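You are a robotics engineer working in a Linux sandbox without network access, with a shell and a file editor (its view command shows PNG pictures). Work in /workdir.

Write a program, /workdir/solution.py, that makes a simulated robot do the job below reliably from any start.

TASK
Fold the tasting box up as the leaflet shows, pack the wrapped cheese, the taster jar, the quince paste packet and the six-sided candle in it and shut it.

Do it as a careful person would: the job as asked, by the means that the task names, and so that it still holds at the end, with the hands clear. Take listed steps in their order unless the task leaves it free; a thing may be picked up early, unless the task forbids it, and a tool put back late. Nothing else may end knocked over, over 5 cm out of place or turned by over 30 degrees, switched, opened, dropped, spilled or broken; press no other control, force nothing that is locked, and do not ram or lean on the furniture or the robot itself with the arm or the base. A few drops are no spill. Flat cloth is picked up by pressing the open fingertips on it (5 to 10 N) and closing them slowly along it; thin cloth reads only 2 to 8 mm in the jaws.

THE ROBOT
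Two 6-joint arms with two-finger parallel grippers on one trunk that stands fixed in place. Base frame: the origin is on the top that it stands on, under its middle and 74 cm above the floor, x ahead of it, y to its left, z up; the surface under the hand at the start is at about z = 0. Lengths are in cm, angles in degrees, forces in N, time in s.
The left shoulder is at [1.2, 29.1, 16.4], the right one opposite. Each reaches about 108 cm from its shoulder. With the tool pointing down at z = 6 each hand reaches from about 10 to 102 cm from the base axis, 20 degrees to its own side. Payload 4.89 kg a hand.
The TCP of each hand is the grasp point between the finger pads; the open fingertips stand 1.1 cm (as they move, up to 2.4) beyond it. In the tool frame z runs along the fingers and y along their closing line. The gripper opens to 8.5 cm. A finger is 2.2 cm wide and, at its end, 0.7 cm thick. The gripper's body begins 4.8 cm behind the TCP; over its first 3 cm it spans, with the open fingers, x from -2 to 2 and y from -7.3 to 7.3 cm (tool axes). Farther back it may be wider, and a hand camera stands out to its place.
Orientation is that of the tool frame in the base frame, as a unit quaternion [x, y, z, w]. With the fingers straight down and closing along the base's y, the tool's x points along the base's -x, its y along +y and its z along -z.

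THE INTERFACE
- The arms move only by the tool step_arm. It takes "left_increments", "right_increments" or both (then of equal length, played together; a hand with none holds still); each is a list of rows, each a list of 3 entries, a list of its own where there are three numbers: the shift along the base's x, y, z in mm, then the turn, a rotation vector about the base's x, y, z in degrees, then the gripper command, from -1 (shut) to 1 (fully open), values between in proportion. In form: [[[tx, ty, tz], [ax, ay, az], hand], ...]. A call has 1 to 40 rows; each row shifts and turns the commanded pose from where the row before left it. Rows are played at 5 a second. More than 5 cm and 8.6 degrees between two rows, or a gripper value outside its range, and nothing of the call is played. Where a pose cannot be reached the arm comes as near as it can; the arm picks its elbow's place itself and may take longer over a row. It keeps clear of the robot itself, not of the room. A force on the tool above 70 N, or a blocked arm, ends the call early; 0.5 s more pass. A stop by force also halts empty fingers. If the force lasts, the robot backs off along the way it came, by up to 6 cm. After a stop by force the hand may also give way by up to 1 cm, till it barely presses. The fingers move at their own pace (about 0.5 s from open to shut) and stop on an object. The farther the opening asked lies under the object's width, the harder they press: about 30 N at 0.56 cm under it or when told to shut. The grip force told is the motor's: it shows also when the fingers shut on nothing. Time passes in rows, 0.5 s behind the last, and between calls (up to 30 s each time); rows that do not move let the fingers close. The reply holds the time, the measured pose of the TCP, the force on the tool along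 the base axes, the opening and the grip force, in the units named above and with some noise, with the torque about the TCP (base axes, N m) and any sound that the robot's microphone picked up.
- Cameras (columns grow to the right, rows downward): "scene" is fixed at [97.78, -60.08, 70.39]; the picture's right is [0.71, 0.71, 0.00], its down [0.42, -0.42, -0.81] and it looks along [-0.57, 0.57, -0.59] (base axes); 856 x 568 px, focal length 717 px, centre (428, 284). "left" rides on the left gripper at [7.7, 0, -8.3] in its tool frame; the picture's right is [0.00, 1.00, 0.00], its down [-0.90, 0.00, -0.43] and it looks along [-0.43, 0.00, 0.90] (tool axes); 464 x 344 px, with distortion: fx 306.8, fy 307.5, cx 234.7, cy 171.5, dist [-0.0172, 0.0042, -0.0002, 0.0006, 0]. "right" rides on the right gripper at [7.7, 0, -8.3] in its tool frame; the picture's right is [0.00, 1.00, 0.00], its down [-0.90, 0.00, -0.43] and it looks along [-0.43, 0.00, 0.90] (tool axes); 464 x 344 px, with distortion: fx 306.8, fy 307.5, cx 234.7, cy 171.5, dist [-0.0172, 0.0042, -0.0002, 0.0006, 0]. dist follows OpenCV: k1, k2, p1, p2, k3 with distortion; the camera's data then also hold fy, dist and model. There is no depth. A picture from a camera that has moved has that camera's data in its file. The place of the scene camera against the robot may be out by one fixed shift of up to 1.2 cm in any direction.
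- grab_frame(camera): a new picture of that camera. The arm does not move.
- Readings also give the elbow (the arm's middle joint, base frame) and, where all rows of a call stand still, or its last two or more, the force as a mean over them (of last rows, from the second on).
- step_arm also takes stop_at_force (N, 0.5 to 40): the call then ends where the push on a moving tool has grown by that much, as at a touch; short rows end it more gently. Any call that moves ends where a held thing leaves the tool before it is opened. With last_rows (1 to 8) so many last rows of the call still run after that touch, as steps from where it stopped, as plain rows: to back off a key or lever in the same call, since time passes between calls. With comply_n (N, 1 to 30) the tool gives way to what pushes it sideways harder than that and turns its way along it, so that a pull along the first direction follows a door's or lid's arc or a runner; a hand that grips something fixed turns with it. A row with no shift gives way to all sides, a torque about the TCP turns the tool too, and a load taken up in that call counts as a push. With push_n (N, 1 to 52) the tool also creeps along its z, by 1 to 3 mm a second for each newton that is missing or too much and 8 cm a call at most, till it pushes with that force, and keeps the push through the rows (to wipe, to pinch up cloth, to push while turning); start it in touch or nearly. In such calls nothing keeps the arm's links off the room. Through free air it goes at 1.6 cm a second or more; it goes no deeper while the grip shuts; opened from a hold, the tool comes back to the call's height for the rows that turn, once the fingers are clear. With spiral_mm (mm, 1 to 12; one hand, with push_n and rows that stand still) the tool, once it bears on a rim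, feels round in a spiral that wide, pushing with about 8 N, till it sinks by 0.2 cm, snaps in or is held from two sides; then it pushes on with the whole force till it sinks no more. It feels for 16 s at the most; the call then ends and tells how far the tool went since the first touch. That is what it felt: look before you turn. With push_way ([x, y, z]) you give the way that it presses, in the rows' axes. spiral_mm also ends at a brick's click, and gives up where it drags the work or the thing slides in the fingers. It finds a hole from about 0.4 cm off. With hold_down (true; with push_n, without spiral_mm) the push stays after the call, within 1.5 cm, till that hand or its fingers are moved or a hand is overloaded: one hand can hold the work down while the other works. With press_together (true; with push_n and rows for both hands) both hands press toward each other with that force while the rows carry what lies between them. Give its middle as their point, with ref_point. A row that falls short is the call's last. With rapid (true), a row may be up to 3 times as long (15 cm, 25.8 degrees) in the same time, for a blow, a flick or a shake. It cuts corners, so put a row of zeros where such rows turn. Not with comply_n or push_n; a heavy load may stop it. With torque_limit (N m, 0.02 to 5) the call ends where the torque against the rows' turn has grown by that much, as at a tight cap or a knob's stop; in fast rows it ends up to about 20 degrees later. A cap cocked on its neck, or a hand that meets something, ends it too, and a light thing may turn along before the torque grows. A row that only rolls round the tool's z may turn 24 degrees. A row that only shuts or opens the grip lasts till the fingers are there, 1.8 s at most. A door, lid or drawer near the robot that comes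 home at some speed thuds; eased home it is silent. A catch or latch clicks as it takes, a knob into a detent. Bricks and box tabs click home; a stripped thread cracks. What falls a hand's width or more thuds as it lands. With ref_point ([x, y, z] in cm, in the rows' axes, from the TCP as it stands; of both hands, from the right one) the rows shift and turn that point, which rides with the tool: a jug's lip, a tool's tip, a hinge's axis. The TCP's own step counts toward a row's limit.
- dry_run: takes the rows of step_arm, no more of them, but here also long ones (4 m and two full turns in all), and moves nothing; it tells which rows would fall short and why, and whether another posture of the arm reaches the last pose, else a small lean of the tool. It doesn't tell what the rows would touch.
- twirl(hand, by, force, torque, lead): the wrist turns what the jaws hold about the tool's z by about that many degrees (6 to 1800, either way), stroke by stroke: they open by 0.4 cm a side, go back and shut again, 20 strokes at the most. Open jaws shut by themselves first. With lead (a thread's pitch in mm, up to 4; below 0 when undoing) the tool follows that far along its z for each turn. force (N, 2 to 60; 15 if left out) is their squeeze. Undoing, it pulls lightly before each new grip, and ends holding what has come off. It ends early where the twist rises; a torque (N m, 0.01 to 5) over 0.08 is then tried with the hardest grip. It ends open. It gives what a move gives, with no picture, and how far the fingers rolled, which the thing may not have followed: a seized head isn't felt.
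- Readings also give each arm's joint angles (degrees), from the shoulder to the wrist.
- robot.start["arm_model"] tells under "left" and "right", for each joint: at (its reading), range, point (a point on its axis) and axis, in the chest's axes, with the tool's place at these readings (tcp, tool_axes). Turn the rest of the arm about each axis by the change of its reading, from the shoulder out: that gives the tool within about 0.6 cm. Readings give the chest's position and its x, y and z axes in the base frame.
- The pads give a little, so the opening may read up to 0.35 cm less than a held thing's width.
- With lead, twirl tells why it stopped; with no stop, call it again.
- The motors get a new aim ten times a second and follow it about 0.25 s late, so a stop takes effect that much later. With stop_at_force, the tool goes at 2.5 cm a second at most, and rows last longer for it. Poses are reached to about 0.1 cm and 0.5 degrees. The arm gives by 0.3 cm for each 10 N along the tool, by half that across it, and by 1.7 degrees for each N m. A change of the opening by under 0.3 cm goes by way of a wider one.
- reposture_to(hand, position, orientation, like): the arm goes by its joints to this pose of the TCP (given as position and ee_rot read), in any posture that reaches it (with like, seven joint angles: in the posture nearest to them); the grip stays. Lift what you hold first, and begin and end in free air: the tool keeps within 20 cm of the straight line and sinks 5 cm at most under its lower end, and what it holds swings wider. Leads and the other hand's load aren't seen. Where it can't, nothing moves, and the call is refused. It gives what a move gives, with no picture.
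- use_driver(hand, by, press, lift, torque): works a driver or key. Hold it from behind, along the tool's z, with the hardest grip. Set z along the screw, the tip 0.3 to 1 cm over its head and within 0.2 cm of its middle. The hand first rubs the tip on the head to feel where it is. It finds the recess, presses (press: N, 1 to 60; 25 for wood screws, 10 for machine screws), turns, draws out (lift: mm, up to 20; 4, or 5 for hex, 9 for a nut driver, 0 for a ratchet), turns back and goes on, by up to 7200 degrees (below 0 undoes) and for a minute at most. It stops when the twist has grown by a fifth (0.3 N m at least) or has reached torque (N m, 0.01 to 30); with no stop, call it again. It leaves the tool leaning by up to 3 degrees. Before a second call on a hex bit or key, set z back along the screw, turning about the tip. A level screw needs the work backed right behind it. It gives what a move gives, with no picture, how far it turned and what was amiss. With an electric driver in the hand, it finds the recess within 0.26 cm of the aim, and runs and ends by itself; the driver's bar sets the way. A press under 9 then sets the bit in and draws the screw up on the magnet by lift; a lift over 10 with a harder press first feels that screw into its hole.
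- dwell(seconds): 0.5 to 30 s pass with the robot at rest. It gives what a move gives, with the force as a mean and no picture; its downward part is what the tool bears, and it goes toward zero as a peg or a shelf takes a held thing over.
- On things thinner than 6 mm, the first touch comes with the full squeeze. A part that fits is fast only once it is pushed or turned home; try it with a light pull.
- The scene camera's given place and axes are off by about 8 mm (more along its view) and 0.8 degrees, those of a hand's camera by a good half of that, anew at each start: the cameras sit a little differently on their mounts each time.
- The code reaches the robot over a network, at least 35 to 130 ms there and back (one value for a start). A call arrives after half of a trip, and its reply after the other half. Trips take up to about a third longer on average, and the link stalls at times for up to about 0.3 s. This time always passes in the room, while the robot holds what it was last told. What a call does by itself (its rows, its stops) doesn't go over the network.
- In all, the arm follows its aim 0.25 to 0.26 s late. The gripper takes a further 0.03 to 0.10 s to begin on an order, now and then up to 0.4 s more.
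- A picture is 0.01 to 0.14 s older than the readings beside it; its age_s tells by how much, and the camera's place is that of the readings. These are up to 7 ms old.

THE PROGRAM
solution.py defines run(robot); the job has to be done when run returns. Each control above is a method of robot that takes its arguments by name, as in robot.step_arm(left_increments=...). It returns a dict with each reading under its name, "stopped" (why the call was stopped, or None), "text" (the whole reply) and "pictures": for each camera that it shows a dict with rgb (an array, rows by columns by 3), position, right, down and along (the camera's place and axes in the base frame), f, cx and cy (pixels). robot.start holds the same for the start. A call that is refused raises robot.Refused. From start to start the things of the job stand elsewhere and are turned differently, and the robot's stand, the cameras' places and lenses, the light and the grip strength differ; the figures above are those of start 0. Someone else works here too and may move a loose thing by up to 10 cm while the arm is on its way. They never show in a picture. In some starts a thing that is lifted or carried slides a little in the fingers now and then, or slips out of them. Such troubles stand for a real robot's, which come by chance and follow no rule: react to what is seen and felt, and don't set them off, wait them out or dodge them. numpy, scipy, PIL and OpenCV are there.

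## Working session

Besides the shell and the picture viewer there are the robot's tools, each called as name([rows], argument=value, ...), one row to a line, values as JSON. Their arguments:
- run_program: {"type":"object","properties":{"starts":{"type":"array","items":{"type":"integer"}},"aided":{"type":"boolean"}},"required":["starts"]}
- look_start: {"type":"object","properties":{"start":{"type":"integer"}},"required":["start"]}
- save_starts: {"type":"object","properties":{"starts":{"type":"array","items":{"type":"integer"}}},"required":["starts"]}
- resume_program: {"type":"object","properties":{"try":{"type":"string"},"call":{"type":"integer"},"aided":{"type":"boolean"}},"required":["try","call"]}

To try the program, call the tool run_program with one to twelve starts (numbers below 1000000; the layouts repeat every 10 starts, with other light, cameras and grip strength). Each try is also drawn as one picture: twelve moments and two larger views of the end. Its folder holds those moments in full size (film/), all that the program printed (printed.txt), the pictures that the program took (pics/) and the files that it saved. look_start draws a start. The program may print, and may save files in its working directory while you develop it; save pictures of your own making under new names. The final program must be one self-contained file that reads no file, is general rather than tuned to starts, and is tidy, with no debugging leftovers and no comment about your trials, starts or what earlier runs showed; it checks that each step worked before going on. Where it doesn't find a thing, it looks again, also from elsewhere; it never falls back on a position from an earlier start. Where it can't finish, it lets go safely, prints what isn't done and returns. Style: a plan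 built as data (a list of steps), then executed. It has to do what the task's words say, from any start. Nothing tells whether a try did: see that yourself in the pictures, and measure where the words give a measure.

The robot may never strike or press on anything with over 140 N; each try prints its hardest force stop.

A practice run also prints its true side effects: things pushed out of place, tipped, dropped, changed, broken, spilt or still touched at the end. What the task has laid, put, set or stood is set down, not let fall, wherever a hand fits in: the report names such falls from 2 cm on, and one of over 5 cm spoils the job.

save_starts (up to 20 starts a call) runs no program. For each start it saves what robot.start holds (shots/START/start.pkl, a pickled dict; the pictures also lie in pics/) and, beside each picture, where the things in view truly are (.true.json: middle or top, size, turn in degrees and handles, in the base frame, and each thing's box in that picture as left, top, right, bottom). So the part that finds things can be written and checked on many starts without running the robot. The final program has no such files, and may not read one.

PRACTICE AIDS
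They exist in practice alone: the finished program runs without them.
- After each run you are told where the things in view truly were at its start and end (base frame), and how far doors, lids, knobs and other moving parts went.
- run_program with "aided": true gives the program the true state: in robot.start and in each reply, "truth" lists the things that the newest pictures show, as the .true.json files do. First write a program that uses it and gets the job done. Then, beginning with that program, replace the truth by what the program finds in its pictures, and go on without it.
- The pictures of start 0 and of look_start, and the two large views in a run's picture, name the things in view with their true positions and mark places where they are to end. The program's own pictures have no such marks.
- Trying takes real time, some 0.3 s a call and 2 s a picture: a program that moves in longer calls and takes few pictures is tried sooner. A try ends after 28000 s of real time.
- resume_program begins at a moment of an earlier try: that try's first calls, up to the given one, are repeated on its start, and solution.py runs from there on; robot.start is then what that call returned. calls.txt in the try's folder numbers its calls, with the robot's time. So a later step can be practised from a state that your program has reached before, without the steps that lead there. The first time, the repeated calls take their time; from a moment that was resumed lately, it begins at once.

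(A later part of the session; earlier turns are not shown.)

run_program(starts=[20,21,22,23,24,25,26,27,28,29], aided=true)

```text
start 20: the program ran to its end; ended at 1581 s after 746 calls; force stops 1, the hardest at 70 N; side effects: none; picture: runs/054_start20/film.png
truly, at the start (base frame, cm): tasting box middle [50.6, -12.3, 0.2], turned -15.0 degrees; wrapped cheese middle [29.0, -40.2, 1.4], turned 36.0 degrees; tasting box inside top [50.6, -12.2, 0.3], turned -15.0 degrees; taster jar middle [40.3, -36.5, 1.6], turned -117.0 degrees; quince paste packet middle [24.7, -26.8, 1.2], turned -24.0 degrees; six-sided candle middle [31.4, 38.2, 1.3], turned 139.0 degrees; tasting box back wall middle [53.8, -0.4, 0.2], turned to -0.0 degrees (shut 90.0, open 0.0); tasting box lid middle [56.8, 11.0, 0.2], turned to 0.0 degrees (shut 90.0, open 0.0); tasting box right back ear middle [65.2, -3.6, 0.2], turned to 0.0 degrees (shut 90.0, open 0.0); tasting box right lid wing middle [67.3, 8.5, 0.2], turned to 0.0 degrees (shut 90.0, open 0.0); tasting box left lid wing middle [46.5, 14.1, 0.2], turned to 0.0 degrees (shut 90.0, open 0.0); tasting box left back ear middle [42.4, 2.5, 0.2], turned to 0.0 degrees (shut 90.0, open 0.0); tasting box lid flap middle [59.8, 21.9, 0.2], turned to 0.0 degrees (shut 90.0, open 0.0); tasting box right side middle [62.0, -15.4, 0.2], turned to -0.0 degrees (shut 90.0, open 0.0); tasting box left side middle [39.2, -9.3, 0.2], turned to 0.0 degrees (shut 90.0, open 0.0); tasting box right front ear middle [58.8, -27.2, 0.2], turned to -0.0 degrees (shut 90.0, open 0.0)
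truly, at the end (base frame, cm): tasting box middle [47.2, -5.9, 0.2], turned -19.0 degrees; wrapped cheese middle [49.5, -10.5, 1.7], turned 98.0 degrees; tasting box inside top [47.2, -5.7, 0.3], turned -19.0 degrees; taster jar middle [51.8, -3.2, 1.9], turned -92.0 degrees; quince paste packet middle [44.8, -0.7, 1.5], turned -64.0 degrees; six-sided candle middle [42.1, -7.9, 1.6], turned 117.0 degrees; tasting box lid flap middle [57.5, 24.2, 10.7], turned to 53.0 degrees (shut 90.0, open 0.0); tasting box left lid wing middle [46.3, 18.3, 6.6], turned to 93.1 degrees (shut 90.0, open 0.0); tasting box lid middle [54.7, 16.1, 4.5], turned to 22.1 degrees (shut 90.0, open 0.0); tasting box right lid wing middle [62.6, 12.7, 6.6], turned to 92.2 degrees (shut 90.0, open 0.0); tasting box left back ear middle [44.2, 4.9, 2.8], turned to 91.5 degrees (shut 90.0, open 0.0); tasting box right back ear middle [56.0, 0.9, 2.7], turned to 91.2 degrees (shut 90.0, open 0.0); tasting box back wall middle [51.1, 5.8, 0.3], turned to 3.9 degrees (shut 90.0, open 0.0); tasting box left side middle [38.5, -2.9, 2.8], turned to 89.2 degrees (shut 90.0, open 0.0); tasting box right side middle [55.8, -8.8, 2.8], turned to 91.2 degrees (shut 90.0, open 0.0); tasting box wall top middle [44.1, -14.7, 5.5], turned to 89.9 degrees (shut 90.0, open 0.0)
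truly, parts that move: tasting box back wall turns from 90 (shut) to 0 (open) degrees: -0 at the start, -2.6 to 89.8 on the way, 3.9 at the end; tasting box lid turns from 90 (shut) to 0 (open) degrees: 0 at the start, -3.9 to 59.1 on the way, 22.1 at the end; tasting box right back ear turns from 90 (shut) to 0 (open) degrees: 0 at the start, -78.8 to 168.1 on the way, 91.2 at the end; tasting box right lid wing turns from 90 (shut) to 0 (open) degrees: 0 at the start, 0 to 169.2 on the way, 92.2 at the end; tasting box left lid wing turns from 90 (shut) to 0 (open) degrees: 0 at the start, 0 to 166.6 on the way, 93.1 at the end; tasting box left back ear turns from 90 (shut) to 0 (open) degrees: 0 at the start, -78.2 to 168.6 on the way, 91.5 at the end; tasting box lid flap turns from 90 (shut) to 0 (open) degrees: 0 at the start, -0.3 to 101.7 on the way, 53 at the end; tasting box right side turns from 90 (shut) to 0 (open) degrees: -0 at the start, -0 to 161.3 on the way, 91.2 at the end
tuck in the right back ear: there is no room for it
fold up the back wall: stopped in row 11 (right hand): the force on the tool passed its limit at 70 N (the readings are from after the stop); the commanded pose is now the measured one
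pack the cheese: the fingers came down on something by the cheese
shut the box: there is no way for the arms
shut the box: there is no way for the arms
shut the box: the box cannot be seen well enough
shut the box: the box cannot be seen well enough
shut the box: the box cannot be seen well enough
left 1 clock 1580.8

start 21: the program ran to its end; ended at 1382 s after 729 calls; force stops 0; side effects: none; picture: runs/054_start21/film.png
truly, at the start (base frame, cm): tasting box middle [52.5, -8.8, 0.2], turned 4.0 degrees; wrapped cheese middle [42.9, -44.1, 1.4], turned -136.0 degrees; tasting box inside top [52.5, -8.7, 0.3], turned 4.0 degrees; taster jar middle [34.4, -40.1, 1.6], turned -14.0 degrees; quince paste packet middle [45.2, -35.8, 1.2], turned 4.0 degrees; six-sided candle middle [39.9, 36.2, 1.3], turned 111.0 degrees; tasting box back wall middle [51.6, 3.5, 0.2], turned to -0.0 degrees (shut 90.0, open 0.0); tasting box right back ear middle [63.4, 4.2, 0.2], turned to 0.0 degrees (shut 90.0, open 0.0); tasting box right side middle [64.3, -8.0, 0.2], turned to -0.0 degrees (shut 90.0, open 0.0); tasting box lid middle [50.8, 15.2, 0.2], turned to 0.0 degrees (shut 90.0, open 0.0); tasting box right lid wing middle [61.5, 16.3, 0.2], turned to 0.0 degrees (shut 90.0, open 0.0); tasting box left back ear middle [39.8, 2.5, 0.2], turned to 0.0 degrees (shut 90.0, open 0.0); tasting box left side middle [40.7, -9.7, 0.2], turned to 0.0 degrees (shut 90.0, open 0.0); tasting box left lid wing middle [40.0, 14.8, 0.2], turned to 0.0 degrees (shut 90.0, open 0.0); tasting box front wall middle [53.4, -21.1, 0.2], turned to -0.0 degrees (shut 90.0, open 0.0); tasting box right front ear middle [65.1, -20.2, 0.2], turned to -0.0 degrees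 (shut 90.0, open 0.0)
truly, at the end (base frame, cm): tasting box middle [45.2, 20.3, 0.2], turned -6.0 degrees; tasting box wall top middle [44.2, 11.0, 5.5], turned to 82.9 degrees (shut 90.0, open 0.0); tasting box lid middle [45.2, 21.1, 5.2], turned to 93.8 degrees (shut 90.0, open 0.0); tasting box back wall middle [46.2, 30.1, 2.8], turned to 87.7 degrees (shut 90.0, open 0.0); tasting box front wall middle [44.1, 10.7, 2.8], turned to 89.5 degrees (shut 90.0, open 0.0); tasting box inner wall middle [44.2, 11.4, 2.9], turned to 96.3 degrees (shut 90.0, open 0.0); tasting box left lid wing middle [36.6, 21.7, 3.1], turned to 91.4 degrees (shut 90.0, open 0.0); tasting box right lid wing middle [53.8, 19.9, 3.1], turned to 92.3 degrees (shut 90.0, open 0.0); tasting box left side middle [36.1, 21.3, 2.8], turned to 90.3 degrees (shut 90.0, open 0.0); tasting box right side middle [54.3, 19.4, 2.8], turned to 89.6 degrees (shut 90.0, open 0.0); leaflet middle [16.5, -2.3, 13.3], turned 89.0 degrees
truly, parts that move: tasting box back wall turns from 90 (shut) to 0 (open) degrees: -0 at the start, -2.4 to 90.5 on the way, 87.7 at the end; tasting box right back ear turns from 90 (shut) to 0 (open) degrees: 0 at the start, -78.8 to 169.4 on the way, 89.5 at the end; tasting box right side turns from 90 (shut) to 0 (open) degrees: -0 at the start, -0 to 161.2 on the way, 89.6 at the end; tasting box lid turns from 90 (shut) to 0 (open) degrees: 0 at the start, -2.6 to 93.8 on the way, 93.8 at the end; tasting box right lid wing turns from 90 (shut) to 0 (open) degrees: 0 at the start, 0 to 166.3 on the way, 92.3 at the end; tasting box left back ear turns from 90 (shut) to 0 (open) degrees: 0 at the start, -78.2 to 167.9 on the way, 89.5 at the end; tasting box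 left side turns from 90 (shut) to 0 (open) degrees: 0 at the start, 0 to 161 on the way, 90.3 at the end; tasting box left lid wing turns from 90 (shut) to 0 (open) degrees: 0 at the start, 0 to 166.1 on the way, 91.4 at the end
fold the lid forward: it did not stay
left 0 clock 1381.9

start 22: the program ran to its end; ended at 664 s after 388 calls; force stops 0; side effects: none; picture: runs/054_start22/film.png
truly, at the start (base frame, cm): tasting box middle [27.6, 7.6, 0.2], turned 33.0 degrees; wrapped cheese middle [22.3, -38.8, 1.4], turned -104.0 degrees; tasting box inside top [27.5, 7.7, 0.3], turned 33.0 degrees; taster jar middle [27.4, -25.4, 1.6], turned -93.0 degrees; six-sided candle middle [30.0, 39.7, 1.3], turned -102.0 degrees; tasting box right front ear middle [44.1, 3.8, 0.2], turned to -0.0 degrees (shut 90.0, open 0.0); tasting box right side middle [37.4, 14.1, 0.2], turned to 0.0 degrees (shut 90.0, open 0.0); tasting box inner wall middle [37.6, -7.7, 0.2], turned to -0.0 degrees (shut 90.0, open 0.0); tasting box wall top middle [36.0, -5.2, 0.2], turned to -0.0 degrees (shut 90.0, open 0.0); tasting box front wall middle [34.3, -2.7, 0.2], turned to -0.0 degrees (shut 90.0, open 0.0)
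truly, at the end (base frame, cm): tasting box middle [35.6, -10.0, 0.2], turned 7.0 degrees; wrapped cheese middle [22.3, -38.8, 1.4], turned -104.0 degrees; tasting box inside top [35.6, -9.8, 0.3], turned 7.0 degrees; taster jar middle [33.2, -42.0, 1.6], turned -153.0 degrees; quince paste packet middle [3.1, -26.2, 1.2], turned -141.0 degrees; six-sided candle middle [30.0, 39.7, 1.3], turned -102.0 degrees; tasting box right side middle [44.7, -8.8, 2.8], turned to 90.1 degrees (shut 90.0, open 0.0); tasting box right back ear middle [45.1, 2.8, 2.8], turned to -41.5 degrees (shut 90.0, open 0.0); tasting box wall top middle [36.8, -19.3, 5.4], turned to 92.2 degrees (shut 90.0, open 0.0); tasting box left side middle [26.6, -11.2, 2.8], turned to 90.1 degrees (shut 90.0, open 0.0); tasting box back wall middle [34.0, 2.2, 0.2], turned to -0.0 degrees (shut 90.0, open 0.0); tasting box left back ear middle [23.2, 0.0, 2.8], turned to -41.0 degrees (shut 90.0, open 0.0); tasting box inner wall middle [36.8, -18.9, 2.8], turned to 87.0 degrees (shut 90.0, open 0.0); tasting box front wall middle [36.9, -19.6, 2.8], turned to 89.5 degrees (shut 90.0, open 0.0); tasting box lid middle [32.5, 13.9, 0.2], turned to 0.0 degrees (shut 90.0, open 0.0); tasting box right lid wing middle [43.2, 15.7, 0.2], turned to 0.1 degrees (shut 90.0, open 0.0)
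truly, parts that move: tasting box right front ear turns from 90 (shut) to 0 (open) degrees: -0 at the start, -78.8 to 152.2 on the way, 89.6 at the end; tasting box right side turns from 90 (shut) to 0 (open) degrees: 0 at the start, 0 to 161.4 on the way, 90.1 at the end; tasting box inner wall turns from 90 (shut) to 0 (open) degrees: -0 at the start, -0 to 109.3 on the way, 87 at the end; tasting box wall top turns from 90 (shut) to 0 (open) degrees: -0 at the start, -0 to 97.3 on the way, 92.2 at the end; tasting box front wall turns from 90 (shut) to 0 (open) degrees: -0 at the start, -0 to 90.6 on the way, 89.5 at the end; tasting box right back ear turns from 90 (shut) to 0 (open) degrees: 0 at the start, -78.9 to 0 on the way, -41.5 at the end; tasting box left side turns from 90 (shut) to 0 (open) degrees: 0 at the start, 0 to 161.2 on the way, 90.1 at the end; tasting box left front ear turns from 90 (shut) to 0 (open) degrees: -0 at the start, -78.8 to 151.4 on the way, 89.6 at the end
roll the inner wall over and click its tabs home: the tabs did not click
roll the inner wall over and click its tabs home: the tabs did not click
roll the inner wall over and click its tabs home: the tabs did not click
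roll the inner wall over and click its tabs home: the box has moved
left 13 clock 663.5

start 23: the program ran to its end; ended at 1256 s after 654 calls; force stops 0; side effects: none; picture: runs/054_start23/film.png
truly, at the start (base frame, cm): tasting box middle [18.3, 2.4, 0.2], turned -25.0 degrees; wrapped cheese middle [27.7, -22.2, 1.4], turned 81.0 degrees; tasting box inside top [18.4, 2.5, 0.3], turned -25.0 degrees; taster jar middle [13.2, -24.8, 1.6], turned -134.0 degrees; quince paste packet middle [2.9, -24.8, 1.2], turned 141.0 degrees; six-sided candle middle [20.2, 42.8, 1.3], turned 27.0 degrees; tasting box right lid wing middle [38.5, 19.9, 0.2], turned to 0.0 degrees (shut 90.0, open 0.0); tasting box right back ear middle [34.2, 8.4, 0.2], turned to 0.0 degrees (shut 90.0, open 0.0); tasting box lid middle [28.6, 24.2, 0.2], turned to -0.0 degrees (shut 90.0, open 0.0); tasting box right side middle [29.0, -2.7, 0.2], turned to 0.0 degrees (shut 90.0, open 0.0); tasting box lid flap middle [33.4, 34.5, 0.2], turned to 0.0 degrees (shut 90.0, open 0.0); tasting box back wall middle [23.5, 13.5, 0.2], turned to -0.0 degrees (shut 90.0, open 0.0)
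truly, at the end (base frame, cm): tasting box middle [-4.4, -25.6, 0.2], turned -64.0 degrees; wrapped cheese middle [-5.6, -30.2, 1.7], turned 1.0 degrees; tasting box inside top [-4.2, -25.5, 0.3], turned -64.0 degrees; taster jar middle [0.7, -27.3, 1.9], turned 176.0 degrees; quince paste packet middle [-2.6, -20.4, 1.5], turned 71.0 degrees; six-sided candle middle [-9.4, -23.9, 1.6], turned -169.0 degrees; tasting box wall top middle [-12.8, -29.7, 5.4], turned to 92.4 degrees (shut 90.0, open 0.0); tasting box lid flap middle [23.9, -11.9, 11.3], turned to 54.9 degrees (shut 90.0, open 0.0); tasting box inner wall middle [-12.5, -29.5, 2.8], turned to 86.8 degrees (shut 90.0, open 0.0); tasting box front wall middle [-13.1, -29.8, 2.8], turned to 89.5 degrees (shut 90.0, open 0.0); tasting box left side middle [-8.4, -17.4, 2.8], turned to 91.3 degrees (shut 90.0, open 0.0); tasting box right side middle [-0.4, -33.8, 2.8], turned to 90.0 degrees (shut 90.0, open 0.0); tasting box left back ear middle [1.3, -16.0, 2.7], turned to 90.5 degrees (shut 90.0, open 0.0); tasting box right back ear middle [6.7, -27.1, 2.8], turned to 91.1 degrees (shut 90.0, open 0.0); tasting box back wall middle [6.7, -20.2, 0.3], turned to 4.2 degrees (shut 90.0, open 0.0); tasting box left lid wing middle [12.0, -8.1, 6.8], turned to 94.3 degrees (shut 90.0, open 0.0)
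truly, parts that move: tasting box right lid wing turns from 90 (shut) to 0 (open) degrees: 0 at the start, 0 to 166.6 on the way, 92.9 at the end; tasting box right back ear turns from 90 (shut) to 0 (open) degrees: 0 at the start, -78.9 to 167.9 on the way, 91.1 at the end; tasting box lid turns from 90 (shut) to 0 (open) degrees: -0 at the start, -3 to 57.7 on the way, 23.6 at the end; tasting box right side turns from 90 (shut) to 0 (open) degrees: 0 at the start, 0 to 161.2 on the way, 90 at the end; tasting box lid flap turns from 90 (shut) to 0 (open) degrees: 0 at the start, 0 to 106.2 on the way, 54.9 at the end; tasting box back wall turns from 90 (shut) to 0 (open) degrees: -0 at the start, -0.8 to 86.7 on the way, 4.2 at the end; tasting box front wall turns from 90 (shut) to 0 (open) degrees: -0 at the start, -0 to 90.5 on the way, 89.5 at the end; tasting box wall top turns from 90 (shut) to 0 (open) degrees: -0 at the start, -0 to 96.6 on the way, 92.4 at the end
shut the box: there is no way for the arms
shut the box: there is no way for the arms
shut the box: it did not stay
shut the box: the box has moved
left 1 clock 1255.4

start 24: the program ran to its end; ended at 1200 s after 630 calls; force stops 0; side effects: none; picture: runs/054_start24/film.png
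truly, at the start (base frame, cm): tasting box middle [21.7, 0.8, 0.2], turned 25.0 degrees; tasting box inside top [21.6, 1.0, 0.3], turned 25.0 degrees; taster jar middle [16.9, -22.3, 1.6], turned -96.0 degrees; quince paste packet middle [19.6, -33.7, 1.2], turned -4.0 degrees; six-sided candle middle [29.9, 50.5, 1.3], turned 105.0 degrees; tasting box right front ear middle [37.6, -5.2, 0.2], turned to -0.0 degrees (shut 90.0, open 0.0); tasting box right side middle [32.3, 5.9, 0.2], turned to 0.0 degrees (shut 90.0, open 0.0); tasting box front wall middle [27.0, -10.3, 0.2], turned to -0.0 degrees (shut 90.0, open 0.0); tasting box right back ear middle [27.1, 17.0, 0.2], turned to 0.0 degrees (shut 90.0, open 0.0)
truly, at the end (base frame, cm): tasting box middle [25.0, -6.4, 0.2], turned -59.0 degrees; tasting box wall top middle [17.0, -11.2, 5.4], turned to 92.2 degrees (shut 90.0, open 0.0); tasting box lid middle [25.6, -6.0, 5.1], turned to 94.2 degrees (shut 90.0, open 0.0); tasting box back wall middle [33.4, -1.3, 2.8], turned to 87.8 degrees (shut 90.0, open 0.0); tasting box front wall middle [16.7, -11.3, 2.8], turned to 89.5 degrees (shut 90.0, open 0.0); tasting box inner wall middle [17.3, -11.0, 2.8], turned to 87.0 degrees (shut 90.0, open 0.0); tasting box lid flap middle [17.7, -10.7, 2.6], turned to 85.6 degrees (shut 90.0, open 0.0); tasting box left side middle [20.4, 1.4, 2.8], turned to 91.4 degrees (shut 90.0, open 0.0); tasting box right lid wing middle [29.8, -13.5, 3.0], turned to 93.3 degrees (shut 90.0, open 0.0); tasting box right side middle [29.7, -14.2, 2.8], turned to 90.0 degrees (shut 90.0, open 0.0); leaflet middle [-19.4, 16.4, 13.3], turned 87.0 degrees
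truly, parts that move: tasting box right front ear turns from 90 (shut) to 0 (open) degrees: -0 at the start, -78.9 to 153.8 on the way, 89.6 at the end; tasting box right side turns from 90 (shut) to 0 (open) degrees: 0 at the start, 0 to 161.5 on the way, 90 at the end; tasting box front wall turns from 90 (shut) to 0 (open) degrees: -0 at the start, -0 to 90.5 on the way, 89.5 at the end; tasting box right back ear turns from 90 (shut) to 0 (open) degrees: 0 at the start, -78.8 to 169.8 on the way, 92 at the end; tasting box left side turns from 90 (shut) to 0 (open) degrees: 0 at the start, 0 to 160.9 on the way, 91.4 at the end; tasting box left back ear turns from 90 (shut) to 0 (open) degrees: 0 at the start, -77.9 to 168.2 on the way, 89.5 at the end; tasting box back wall turns from 90 (shut) to 0 (open) degrees: -0 at the start, -0.7 to 90.5 on the way, 87.8 at the end; tasting box left front ear turns from 90 (shut) to 0 (open) degrees: -0 at the start, -77.9 to 151.6 on the way, 89.6 at the end
shut the box: it did not stay
shut the box: it did not stay
shut the box: the fingers missed the side wall
left 0 clock 1199.9

start 25: the program ran to its end; ended at 1184 s after 602 calls; force stops 0; side effects: none; picture: runs/054_start25/film.png
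truly, at the start (base frame, cm): tasting box middle [48.5, -5.1, 0.2], turned 3.0 degrees; wrapped cheese middle [56.2, -30.7, 1.4], turned 122.0 degrees; tasting box inside top [48.5, -4.9, 0.3], turned 3.0 degrees; taster jar middle [33.1, -33.2, 1.6], turned -99.0 degrees; quince paste packet middle [25.3, -18.0, 1.2], turned -149.0 degrees; six-sided candle middle [61.3, 30.1, 1.3], turned 149.0 degrees; tasting box right lid wing middle [57.8, 20.0, 0.2], turned to 0.0 degrees (shut 90.0, open 0.0); tasting box right back ear middle [59.6, 7.8, 0.2], turned to 0.0 degrees (shut 90.0, open 0.0); tasting box lid middle [47.1, 19.0, 0.2], turned to 0.0 degrees (shut 90.0, open 0.0); tasting box back wall middle [47.8, 7.2, 0.2], turned to -0.0 degrees (shut 90.0, open 0.0); tasting box right front ear middle [61.0, -16.6, 0.2], turned to -0.0 degrees (shut 90.0, open 0.0); tasting box inner wall middle [49.6, -23.3, 0.2], turned to -0.0 degrees (shut 90.0, open 0.0); tasting box wall top middle [49.4, -20.4, 0.2], turned to -0.0 degrees (shut 90.0, open 0.0); tasting box lid flap middle [46.4, 30.3, 0.2], turned to 0.0 degrees (shut 90.0, open 0.0); tasting box left lid wing middle [36.3, 18.7, 0.2], turned to 0.0 degrees (shut 90.0, open 0.0); tasting box front wall middle [49.2, -17.4, 0.2], turned to -0.0 degrees (shut 90.0, open 0.0)
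truly, at the end (base frame, cm): tasting box middle [40.3, -20.4, 0.2], turned -10.0 degrees; tasting box inside top [40.4, -20.2, 0.3], turned -10.0 degrees; tasting box wall top middle [38.7, -29.6, 5.4], turned to 92.5 degrees (shut 90.0, open 0.0); tasting box front wall middle [38.6, -29.9, 2.8], turned to 89.5 degrees (shut 90.0, open 0.0); tasting box inner wall middle [38.7, -29.2, 2.8], turned to 86.7 degrees (shut 90.0, open 0.0); tasting box lid flap middle [38.8, -28.8, 2.8], turned to 86.1 degrees (shut 90.0, open 0.0); tasting box lid middle [40.5, -19.7, 5.2], turned to 93.7 degrees (shut 90.0, open 0.0); tasting box left lid wing middle [32.0, -18.5, 3.1], turned to 93.7 degrees (shut 90.0, open 0.0); tasting box right lid wing middle [48.9, -21.5, 3.1], turned to 91.8 degrees (shut 90.0, open 0.0); tasting box left side middle [31.4, -18.8, 2.8], turned to 91.0 degrees (shut 90.0, open 0.0); tasting box right side middle [49.4, -22.0, 2.8], turned to 89.7 degrees (shut 90.0, open 0.0); tasting box back wall middle [42.1, -10.8, 2.8], turned to 87.7 degrees (shut 90.0, open 0.0); tasting box right back ear middle [48.1, -12.3, 2.8], turned to 89.5 degrees (shut 90.0, open 0.0); leaflet middle [17.9, 13.5, 13.3], turned 87.0 degrees
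truly, parts that move: tasting box right lid wing turns from 90 (shut) to 0 (open) degrees: 0 at the start, -0.2 to 166.7 on the way, 91.8 at the end; tasting box right back ear turns from 90 (shut) to 0 (open) degrees: 0 at the start, -78.8 to 172 on the way, 89.5 at the end; tasting box lid turns from 90 (shut) to 0 (open) degrees: 0 at the start, -3 to 93.7 on the way, 93.7 at the end; tasting box back wall turns from 90 (shut) to 0 (open) degrees: -0 at the start, -0.8 to 90.5 on the way, 87.7 at the end; tasting box right front ear turns from 90 (shut) to 0 (open) degrees: -0 at the start, -78.9 to 151.3 on the way, 89.6 at the end; tasting box inner wall turns from 90 (shut) to 0 (open) degrees: -0 at the start, -0 to 108.8 on the way, 86.7 at the end; tasting box wall top turns from 90 (shut) to 0 (open) degrees: -0 at the start, -0 to 97 on the way, 92.5 at the end; tasting box lid flap turns from 90 (shut) to 0 (open) degrees: 0 at the start, 0 to 110 on the way, 86.1 at the end
left 0 clock 1184.1

start 26: the program ran to its end; ended at 723 s after 429 calls; force stops 2, the hardest at 71 N; side effects: none; picture: runs/054_start26/film.png
truly, at the start (base frame, cm): tasting box middle [24.5, 4.2, 0.2], turned 14.0 degrees; wrapped cheese middle [32.5, -22.5, 1.4], turned 180.0 degrees; taster jar middle [32.4, -33.4, 1.6], turned -11.0 degrees; quince paste packet middle [16.8, -25.2, 1.2], turned 166.0 degrees; six-sided candle middle [31.4, 57.7, 1.3], turned -137.0 degrees; tasting box inner wall middle [28.8, -13.5, 0.2], turned to -0.0 degrees (shut 90.0, open 0.0); tasting box right side middle [35.9, 7.0, 0.2], turned to 0.0 degrees (shut 90.0, open 0.0); tasting box right back ear middle [33.0, 18.9, 0.2], turned to 0.0 degrees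 (shut 90.0, open 0.0); tasting box wall top middle [28.1, -10.7, 0.2], turned to -0.0 degrees (shut 90.0, open 0.0); tasting box front wall middle [27.4, -7.8, 0.2], turned to -0.0 degrees (shut 90.0, open 0.0)
truly, at the end (base frame, cm): tasting box middle [27.8, -2.7, 0.6], turned 17.0 degrees; wrapped cheese middle [15.0, -12.1, 1.4], turned -150.0 degrees; tasting box inside top [27.8, -2.5, 0.8], turned 17.0 degrees; taster jar middle [32.4, -33.4, 1.6], turned -11.0 degrees; quince paste packet middle [16.8, -25.2, 1.2], turned 166.0 degrees; six-sided candle middle [31.4, 57.7, 1.3], turned -137.0 degrees; tasting box wall top middle [30.6, -11.9, 5.4], turned to 92.6 degrees (shut 90.0, open 0.0); tasting box inner wall middle [30.5, -11.4, 2.8], turned to 86.6 degrees (shut 90.0, open 0.0); tasting box front wall middle [30.7, -12.1, 2.8], turned to 89.5 degrees (shut 90.0, open 0.0); tasting box left side middle [19.1, -5.5, 3.3], turned to 90.1 degrees (shut 90.0, open 0.0); tasting box right side middle [36.6, -0.1, 3.3], turned to 90.6 degrees (shut 90.0, open 0.0); tasting box left back ear middle [13.9, 5.0, 3.8], turned to -40.1 degrees (shut 90.0, open 0.0); tasting box right back ear middle [36.3, 10.5, 3.8], turned to -71.8 degrees (shut 90.0, open 0.0); tasting box back wall middle [24.2, 9.1, 0.6], turned to -12.5 degrees (shut 90.0, open 0.0); tasting box lid middle [20.8, 20.3, 0.9], turned to 14.3 degrees (shut 90.0, open 0.0); tasting box left lid wing middle [10.4, 17.5, 0.9], turned to 0.8 degrees (shut 90.0, open 0.0)
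truly, parts that move: tasting box inner wall turns from 90 (shut) to 0 (open) degrees: -0 at the start, -0 to 109.3 on the way, 86.6 at the end; tasting box right side turns from 90 (shut) to 0 (open) degrees: 0 at the start, 0 to 161.4 on the way, 90.6 at the end; tasting box right back ear turns from 90 (shut) to 0 (open) degrees: 0 at the start, -78.9 to 0 on the way, -71.8 at the end; tasting box wall top turns from 90 (shut) to 0 (open) degrees: -0 at the start, -0 to 97.5 on the way, 92.6 at the end; tasting box front wall turns from 90 (shut) to 0 (open) degrees: -0 at the start, -0 to 90.7 on the way, 89.5 at the end; tasting box left front ear turns from 90 (shut) to 0 (open) degrees: -0 at the start, -78 to 151.7 on the way, 89.6 at the end; tasting box left side turns from 90 (shut) to 0 (open) degrees: 0 at the start, 0 to 160.9 on the way, 90.1 at the end; tasting box left back ear turns from 90 (shut) to 0 (open) degrees: 0 at the start, -77.9 to 0.1 on the way, -40.1 at the end
roll the inner wall over and click its tabs home: stopped in row 2 (left hand): the force on the tool passed its limit at 70 N (the readings are from after the stop); the commanded pose is now the measured one
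roll the inner wall over and click its tabs home: stopped in row 32 (right hand): the force on the tool passed its limit at 71 N (the readings are from after the stop); the commanded pose is now the measured one
roll the inner wall over and click its tabs home: the tabs did not click
roll the inner wall over and click its tabs home: the tabs did not click
roll the inner wall over and click its tabs home: the tabs did not click
left 13 clock 722.4

start 27: the program ran to its end; ended at 760 s after 431 calls; force stops 0; side effects: none; picture: runs/054_start27/film.png
truly, at the start (base frame, cm): tasting box middle [21.0, 2.1, 0.2], turned -20.0 degrees; wrapped cheese middle [24.8, -33.7, 1.4], turned 172.0 degrees; tasting box inside top [21.1, 2.2, 0.3], turned -20.0 degrees; taster jar middle [3.9, -17.0, 1.6], turned 63.0 degrees; quince paste packet middle [27.2, -20.8, 1.2], turned 144.0 degrees; six-sided candle middle [30.4, 44.6, 1.3], turned 129.0 degrees; tasting box right lid wing middle [39.4, 21.5, 0.2], turned to 0.0 degrees (shut 90.0, open 0.0); tasting box right back ear middle [36.3, 9.6, 0.2], turned to 0.0 degrees (shut 90.0, open 0.0); tasting box lid middle [29.2, 24.8, 0.2], turned to 0.0 degrees (shut 90.0, open 0.0); tasting box lid flap middle [33.0, 35.5, 0.2], turned to 0.0 degrees (shut 90.0, open 0.0); tasting box back wall middle [25.2, 13.7, 0.2], turned to -0.0 degrees (shut 90.0, open 0.0); tasting box right side middle [32.1, -1.9, 0.2], turned to 0.0 degrees (shut 90.0, open 0.0)
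truly, at the end (base frame, cm): tasting box middle [29.6, -3.8, 0.2], turned 15.0 degrees; wrapped cheese middle [24.8, -33.7, 1.4], turned 172.0 degrees; tasting box inside top [29.6, -3.7, 0.3], turned 15.0 degrees; taster jar middle [-17.9, -18.1, 1.6], turned 124.0 degrees; quince paste packet middle [33.1, -37.9, 1.2], turned 90.0 degrees; six-sided candle middle [30.4, 44.6, 1.3], turned 129.0 degrees; tasting box wall top middle [32.1, -12.9, 5.5], turned to 91.0 degrees (shut 90.0, open 0.0); tasting box inner wall middle [32.0, -12.5, 2.8], turned to 88.2 degrees (shut 90.0, open 0.0); tasting box front wall middle [32.2, -13.2, 2.8], turned to 89.5 degrees (shut 90.0, open 0.0); tasting box left side middle [20.8, -6.2, 2.8], turned to 90.3 degrees (shut 90.0, open 0.0); tasting box right side middle [38.4, -1.5, 2.8], turned to 90.5 degrees (shut 90.0, open 0.0); tasting box left back ear middle [15.9, 4.4, 2.8], turned to -41.3 degrees (shut 90.0, open 0.0); tasting box back wall middle [26.4, 8.1, 0.2], turned to 0.0 degrees (shut 90.0, open 0.0); tasting box right back ear middle [37.3, 10.2, 2.8], turned to -41.8 degrees (shut 90.0, open 0.0); tasting box lid middle [23.3, 19.4, 0.2], turned to -0.0 degrees (shut 90.0, open 0.0); tasting box left lid wing middle [12.8, 17.0, 0.2], turned to 0.1 degrees (shut 90.0, open 0.0)
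truly, parts that move: tasting box right lid wing turns from 90 (shut) to 0 (open) degrees: 0 at the start, 0 to 0.2 on the way, 0.2 at the end; tasting box right back ear turns from 90 (shut) to 0 (open) degrees: 0 at the start, -78.8 to 0.1 on the way, -41.8 at the end; tasting box lid turns from 90 (shut) to 0 (open) degrees: 0 at the start, -1.1 to 0.2 on the way, -0 at the end; tasting box lid flap turns from 90 (shut) to 0 (open) degrees: 0 at the start, 0 to 0 on the way, 0 at the end; tasting box back wall turns from 90 (shut) to 0 (open) degrees: -0 at the start, -2.3 to 0.4 on the way, 0 at the end; tasting box right side turns from 90 (shut) to 0 (open) degrees: 0 at the start, 0 to 161.3 on the way, 90.5 at the end; tasting box left front ear turns from 90 (shut) to 0 (open) degrees: -0 at the start, -78.5 to 152.8 on the way, 89.6 at the end; tasting box front wall turns from 90 (shut) to 0 (open) degrees: -0 at the start, -0 to 90.7 on the way, 89.5 at the end
roll the inner wall over and click its tabs home: it did not stay
roll the inner wall over and click its tabs home: the tabs did not click
roll the inner wall over and click its tabs home: the tabs did not click
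roll the inner wall over and click its tabs home: the tabs did not click
left 13 clock 760.0

start 28: the program ran to its end; ended at 1561 s after 749 calls; force stops 0; side effects: none; picture: runs/054_start28/film.png
truly, at the start (base frame, cm): tasting box middle [11.6, 24.3, 0.2], turned -179.0 degrees; wrapped cheese middle [0.9, 61.5, 1.4], turned 66.0 degrees; tasting box inside top [11.6, 24.2, 0.3], turned -179.0 degrees; quince paste packet middle [20.7, 59.7, 1.2], turned 12.0 degrees; six-sided candle middle [2.9, -24.9, 1.3], turned 41.0 degrees; leaflet middle [39.9, 3.7, 13.3], turned -87.0 degrees; tasting box left back ear middle [23.6, 12.3, 0.2], turned to 0.0 degrees (shut 90.0, open 0.0); tasting box left lid wing middle [22.8, 0.1, 0.2], turned to 0.0 degrees (shut 90.0, open 0.0); tasting box left side middle [23.4, 24.6, 0.2], turned to 0.0 degrees (shut 90.0, open 0.0); tasting box lid middle [12.0, 0.2, 0.2], turned to 0.0 degrees (shut 90.0, open 0.0); tasting box back wall middle [11.8, 12.0, 0.2], turned to -0.0 degrees (shut 90.0, open 0.0)
truly, at the end (base frame, cm): tasting box middle [30.9, 68.7, 0.2], turned -153.0 degrees; wrapped cheese middle [25.9, 70.2, 1.7], turned -42.0 degrees; tasting box inside top [31.0, 68.6, 0.3], turned -153.0 degrees; taster jar middle [29.4, 63.5, 1.9], turned -106.0 degrees; quince paste packet middle [36.1, 67.1, 1.5], turned -16.0 degrees; six-sided candle middle [32.3, 73.5, 1.6], turned 104.0 degrees; tasting box lid flap middle [46.2, 39.2, 7.3], turned to 55.9 degrees (shut 90.0, open 0.0); tasting box right lid wing middle [34.0, 43.8, 4.8], turned to 90.0 degrees (shut 90.0, open 0.0); tasting box left lid wing middle [49.3, 51.8, 4.8], turned to 94.4 degrees (shut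 90.0, open 0.0); tasting box lid middle [41.8, 47.6, 2.7], turned to 15.4 degrees (shut 90.0, open 0.0)
truly, parts that move: tasting box left back ear turns from 90 (shut) to 0 (open) degrees: 0 at the start, -78.9 to 168.2 on the way, 91.4 at the end; tasting box left lid wing turns from 90 (shut) to 0 (open) degrees: 0 at the start, 0 to 167.8 on the way, 94.4 at the end; tasting box left side turns from 90 (shut) to 0 (open) degrees: 0 at the start, 0 to 161.4 on the way, 89.7 at the end; tasting box lid turns from 90 (shut) to 0 (open) degrees: 0 at the start, -2.9 to 57.1 on the way, 15.4 at the end; tasting box back wall turns from 90 (shut) to 0 (open) degrees: -0 at the start, -2.2 to 90.5 on the way, 0.5 at the end; tasting box right side turns from 90 (shut) to 0 (open) degrees: 0 at the start, 0 to 161.2 on the way, 91.2 at the end; tasting box right front ear turns from 90 (shut) to 0 (open) degrees: -0 at the start, -78.8 to 151.1 on the way, 89.6 at the end; tasting box front wall turns from 90 (shut) to 0 (open) degrees: -0 at the start, -0 to 90.7 on the way, 89.5 at the end
shut the box: the box cannot be seen well enough
shut the box: joint 3 at its end (1 is at the shoulder)
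shut the box: the box has moved
shut the box: the box cannot be seen well enough
shut the box: the box cannot be seen well enough
left 1 clock 1560.3

start 29: the program ran to its end; ended at 1157 s after 605 calls; force stops 0; side effects: none; picture: runs/054_start29/film.png
truly, at the start (base frame, cm): tasting box middle [48.8, -20.9, 0.2], turned -8.0 degrees; wrapped cheese middle [61.1, -45.7, 1.4], turned 150.0 degrees; tasting box inside top [48.9, -20.7, 0.3], turned -8.0 degrees; taster jar middle [45.6, -47.3, 1.6], turned 123.0 degrees; quince paste packet middle [27.1, -37.2, 1.2], turned 101.0 degrees; tasting box back wall middle [50.5, -8.7, 0.2], turned to -0.0 degrees (shut 90.0, open 0.0); tasting box right back ear middle [62.2, -10.3, 0.2], turned to 0.0 degrees (shut 90.0, open 0.0); tasting box lid middle [52.1, 3.0, 0.2], turned to 0.0 degrees (shut 90.0, open 0.0); tasting box right lid wing middle [62.8, 1.9, 0.2], turned to 0.0 degrees (shut 90.0, open 0.0); tasting box right side middle [60.5, -22.5, 0.2], turned to 0.0 degrees (shut 90.0, open 0.0); tasting box left back ear middle [38.8, -7.2, 0.2], turned to 0.0 degrees (shut 90.0, open 0.0); tasting box left lid wing middle [41.4, 4.8, 0.2], turned to 0.0 degrees (shut 90.0, open 0.0); tasting box left side middle [37.1, -19.3, 0.2], turned to 0.0 degrees (shut 90.0, open 0.0); tasting box inner wall middle [46.4, -39.0, 0.2], turned to -0.0 degrees (shut 90.0, open 0.0); tasting box lid flap middle [53.6, 14.2, 0.2], turned to 0.0 degrees (shut 90.0, open 0.0); tasting box wall top middle [46.8, -36.1, 0.2], turned to -0.0 degrees (shut 90.0, open 0.0)
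truly, at the end (base frame, cm): tasting box middle [49.9, -39.6, 0.2], turned 4.0 degrees; tasting box wall top middle [50.6, -48.9, 5.5], turned to 85.0 degrees (shut 90.0, open 0.0); tasting box lid middle [49.8, -39.0, 5.1], turned to 93.5 degrees (shut 90.0, open 0.0); tasting box back wall middle [49.1, -29.9, 2.8], turned to 88.5 degrees (shut 90.0, open 0.0); tasting box front wall middle [50.6, -49.3, 2.8], turned to 89.5 degrees (shut 90.0, open 0.0); tasting box inner wall middle [50.6, -48.6, 2.9], turned to 94.2 degrees (shut 90.0, open 0.0); tasting box lid flap middle [50.5, -48.1, 2.6], turned to 86.4 degrees (shut 90.0, open 0.0); tasting box left lid wing middle [41.3, -39.9, 3.0], turned to 92.9 degrees (shut 90.0, open 0.0); tasting box right lid wing middle [58.4, -38.6, 3.0], turned to 93.7 degrees (shut 90.0, open 0.0); tasting box left side middle [40.7, -40.3, 2.8], turned to 89.6 degrees (shut 90.0, open 0.0); tasting box right side middle [58.9, -38.9, 2.8], turned to 91.2 degrees (shut 90.0, open 0.0)
truly, parts that move: tasting box back wall turns from 90 (shut) to 0 (open) degrees: -0 at the start, -1.5 to 90.5 on the way, 88.5 at the end; tasting box right back ear turns from 90 (shut) to 0 (open) degrees: 0 at the start, -78.8 to 168.9 on the way, 90.3 at the end; tasting box lid turns from 90 (shut) to 0 (open) degrees: 0 at the start, -2.7 to 93.5 on the way, 93.5 at the end; tasting box right lid wing turns from 90 (shut) to 0 (open) degrees: 0 at the start, 0 to 166.8 on the way, 93.7 at the end; tasting box right side turns from 90 (shut) to 0 (open) degrees: 0 at the start, 0 to 161.5 on the way, 91.2 at the end; tasting box left back ear turns from 90 (shut) to 0 (open) degrees: 0 at the start, -78.4 to 168.7 on the way, 89.5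 at the end; tasting box left lid wing turns from 90 (shut) to 0 (open) degrees: 0 at the start, 0 to 166 on the way, 92.9 at the end; tasting box left side turns from 90 (shut) to 0 (open) degrees: 0 at the start, 0 to 161.1 on the way, 89.6 at the end
fold the lid forward: it did not stay
left 0 clock 1156.7
```

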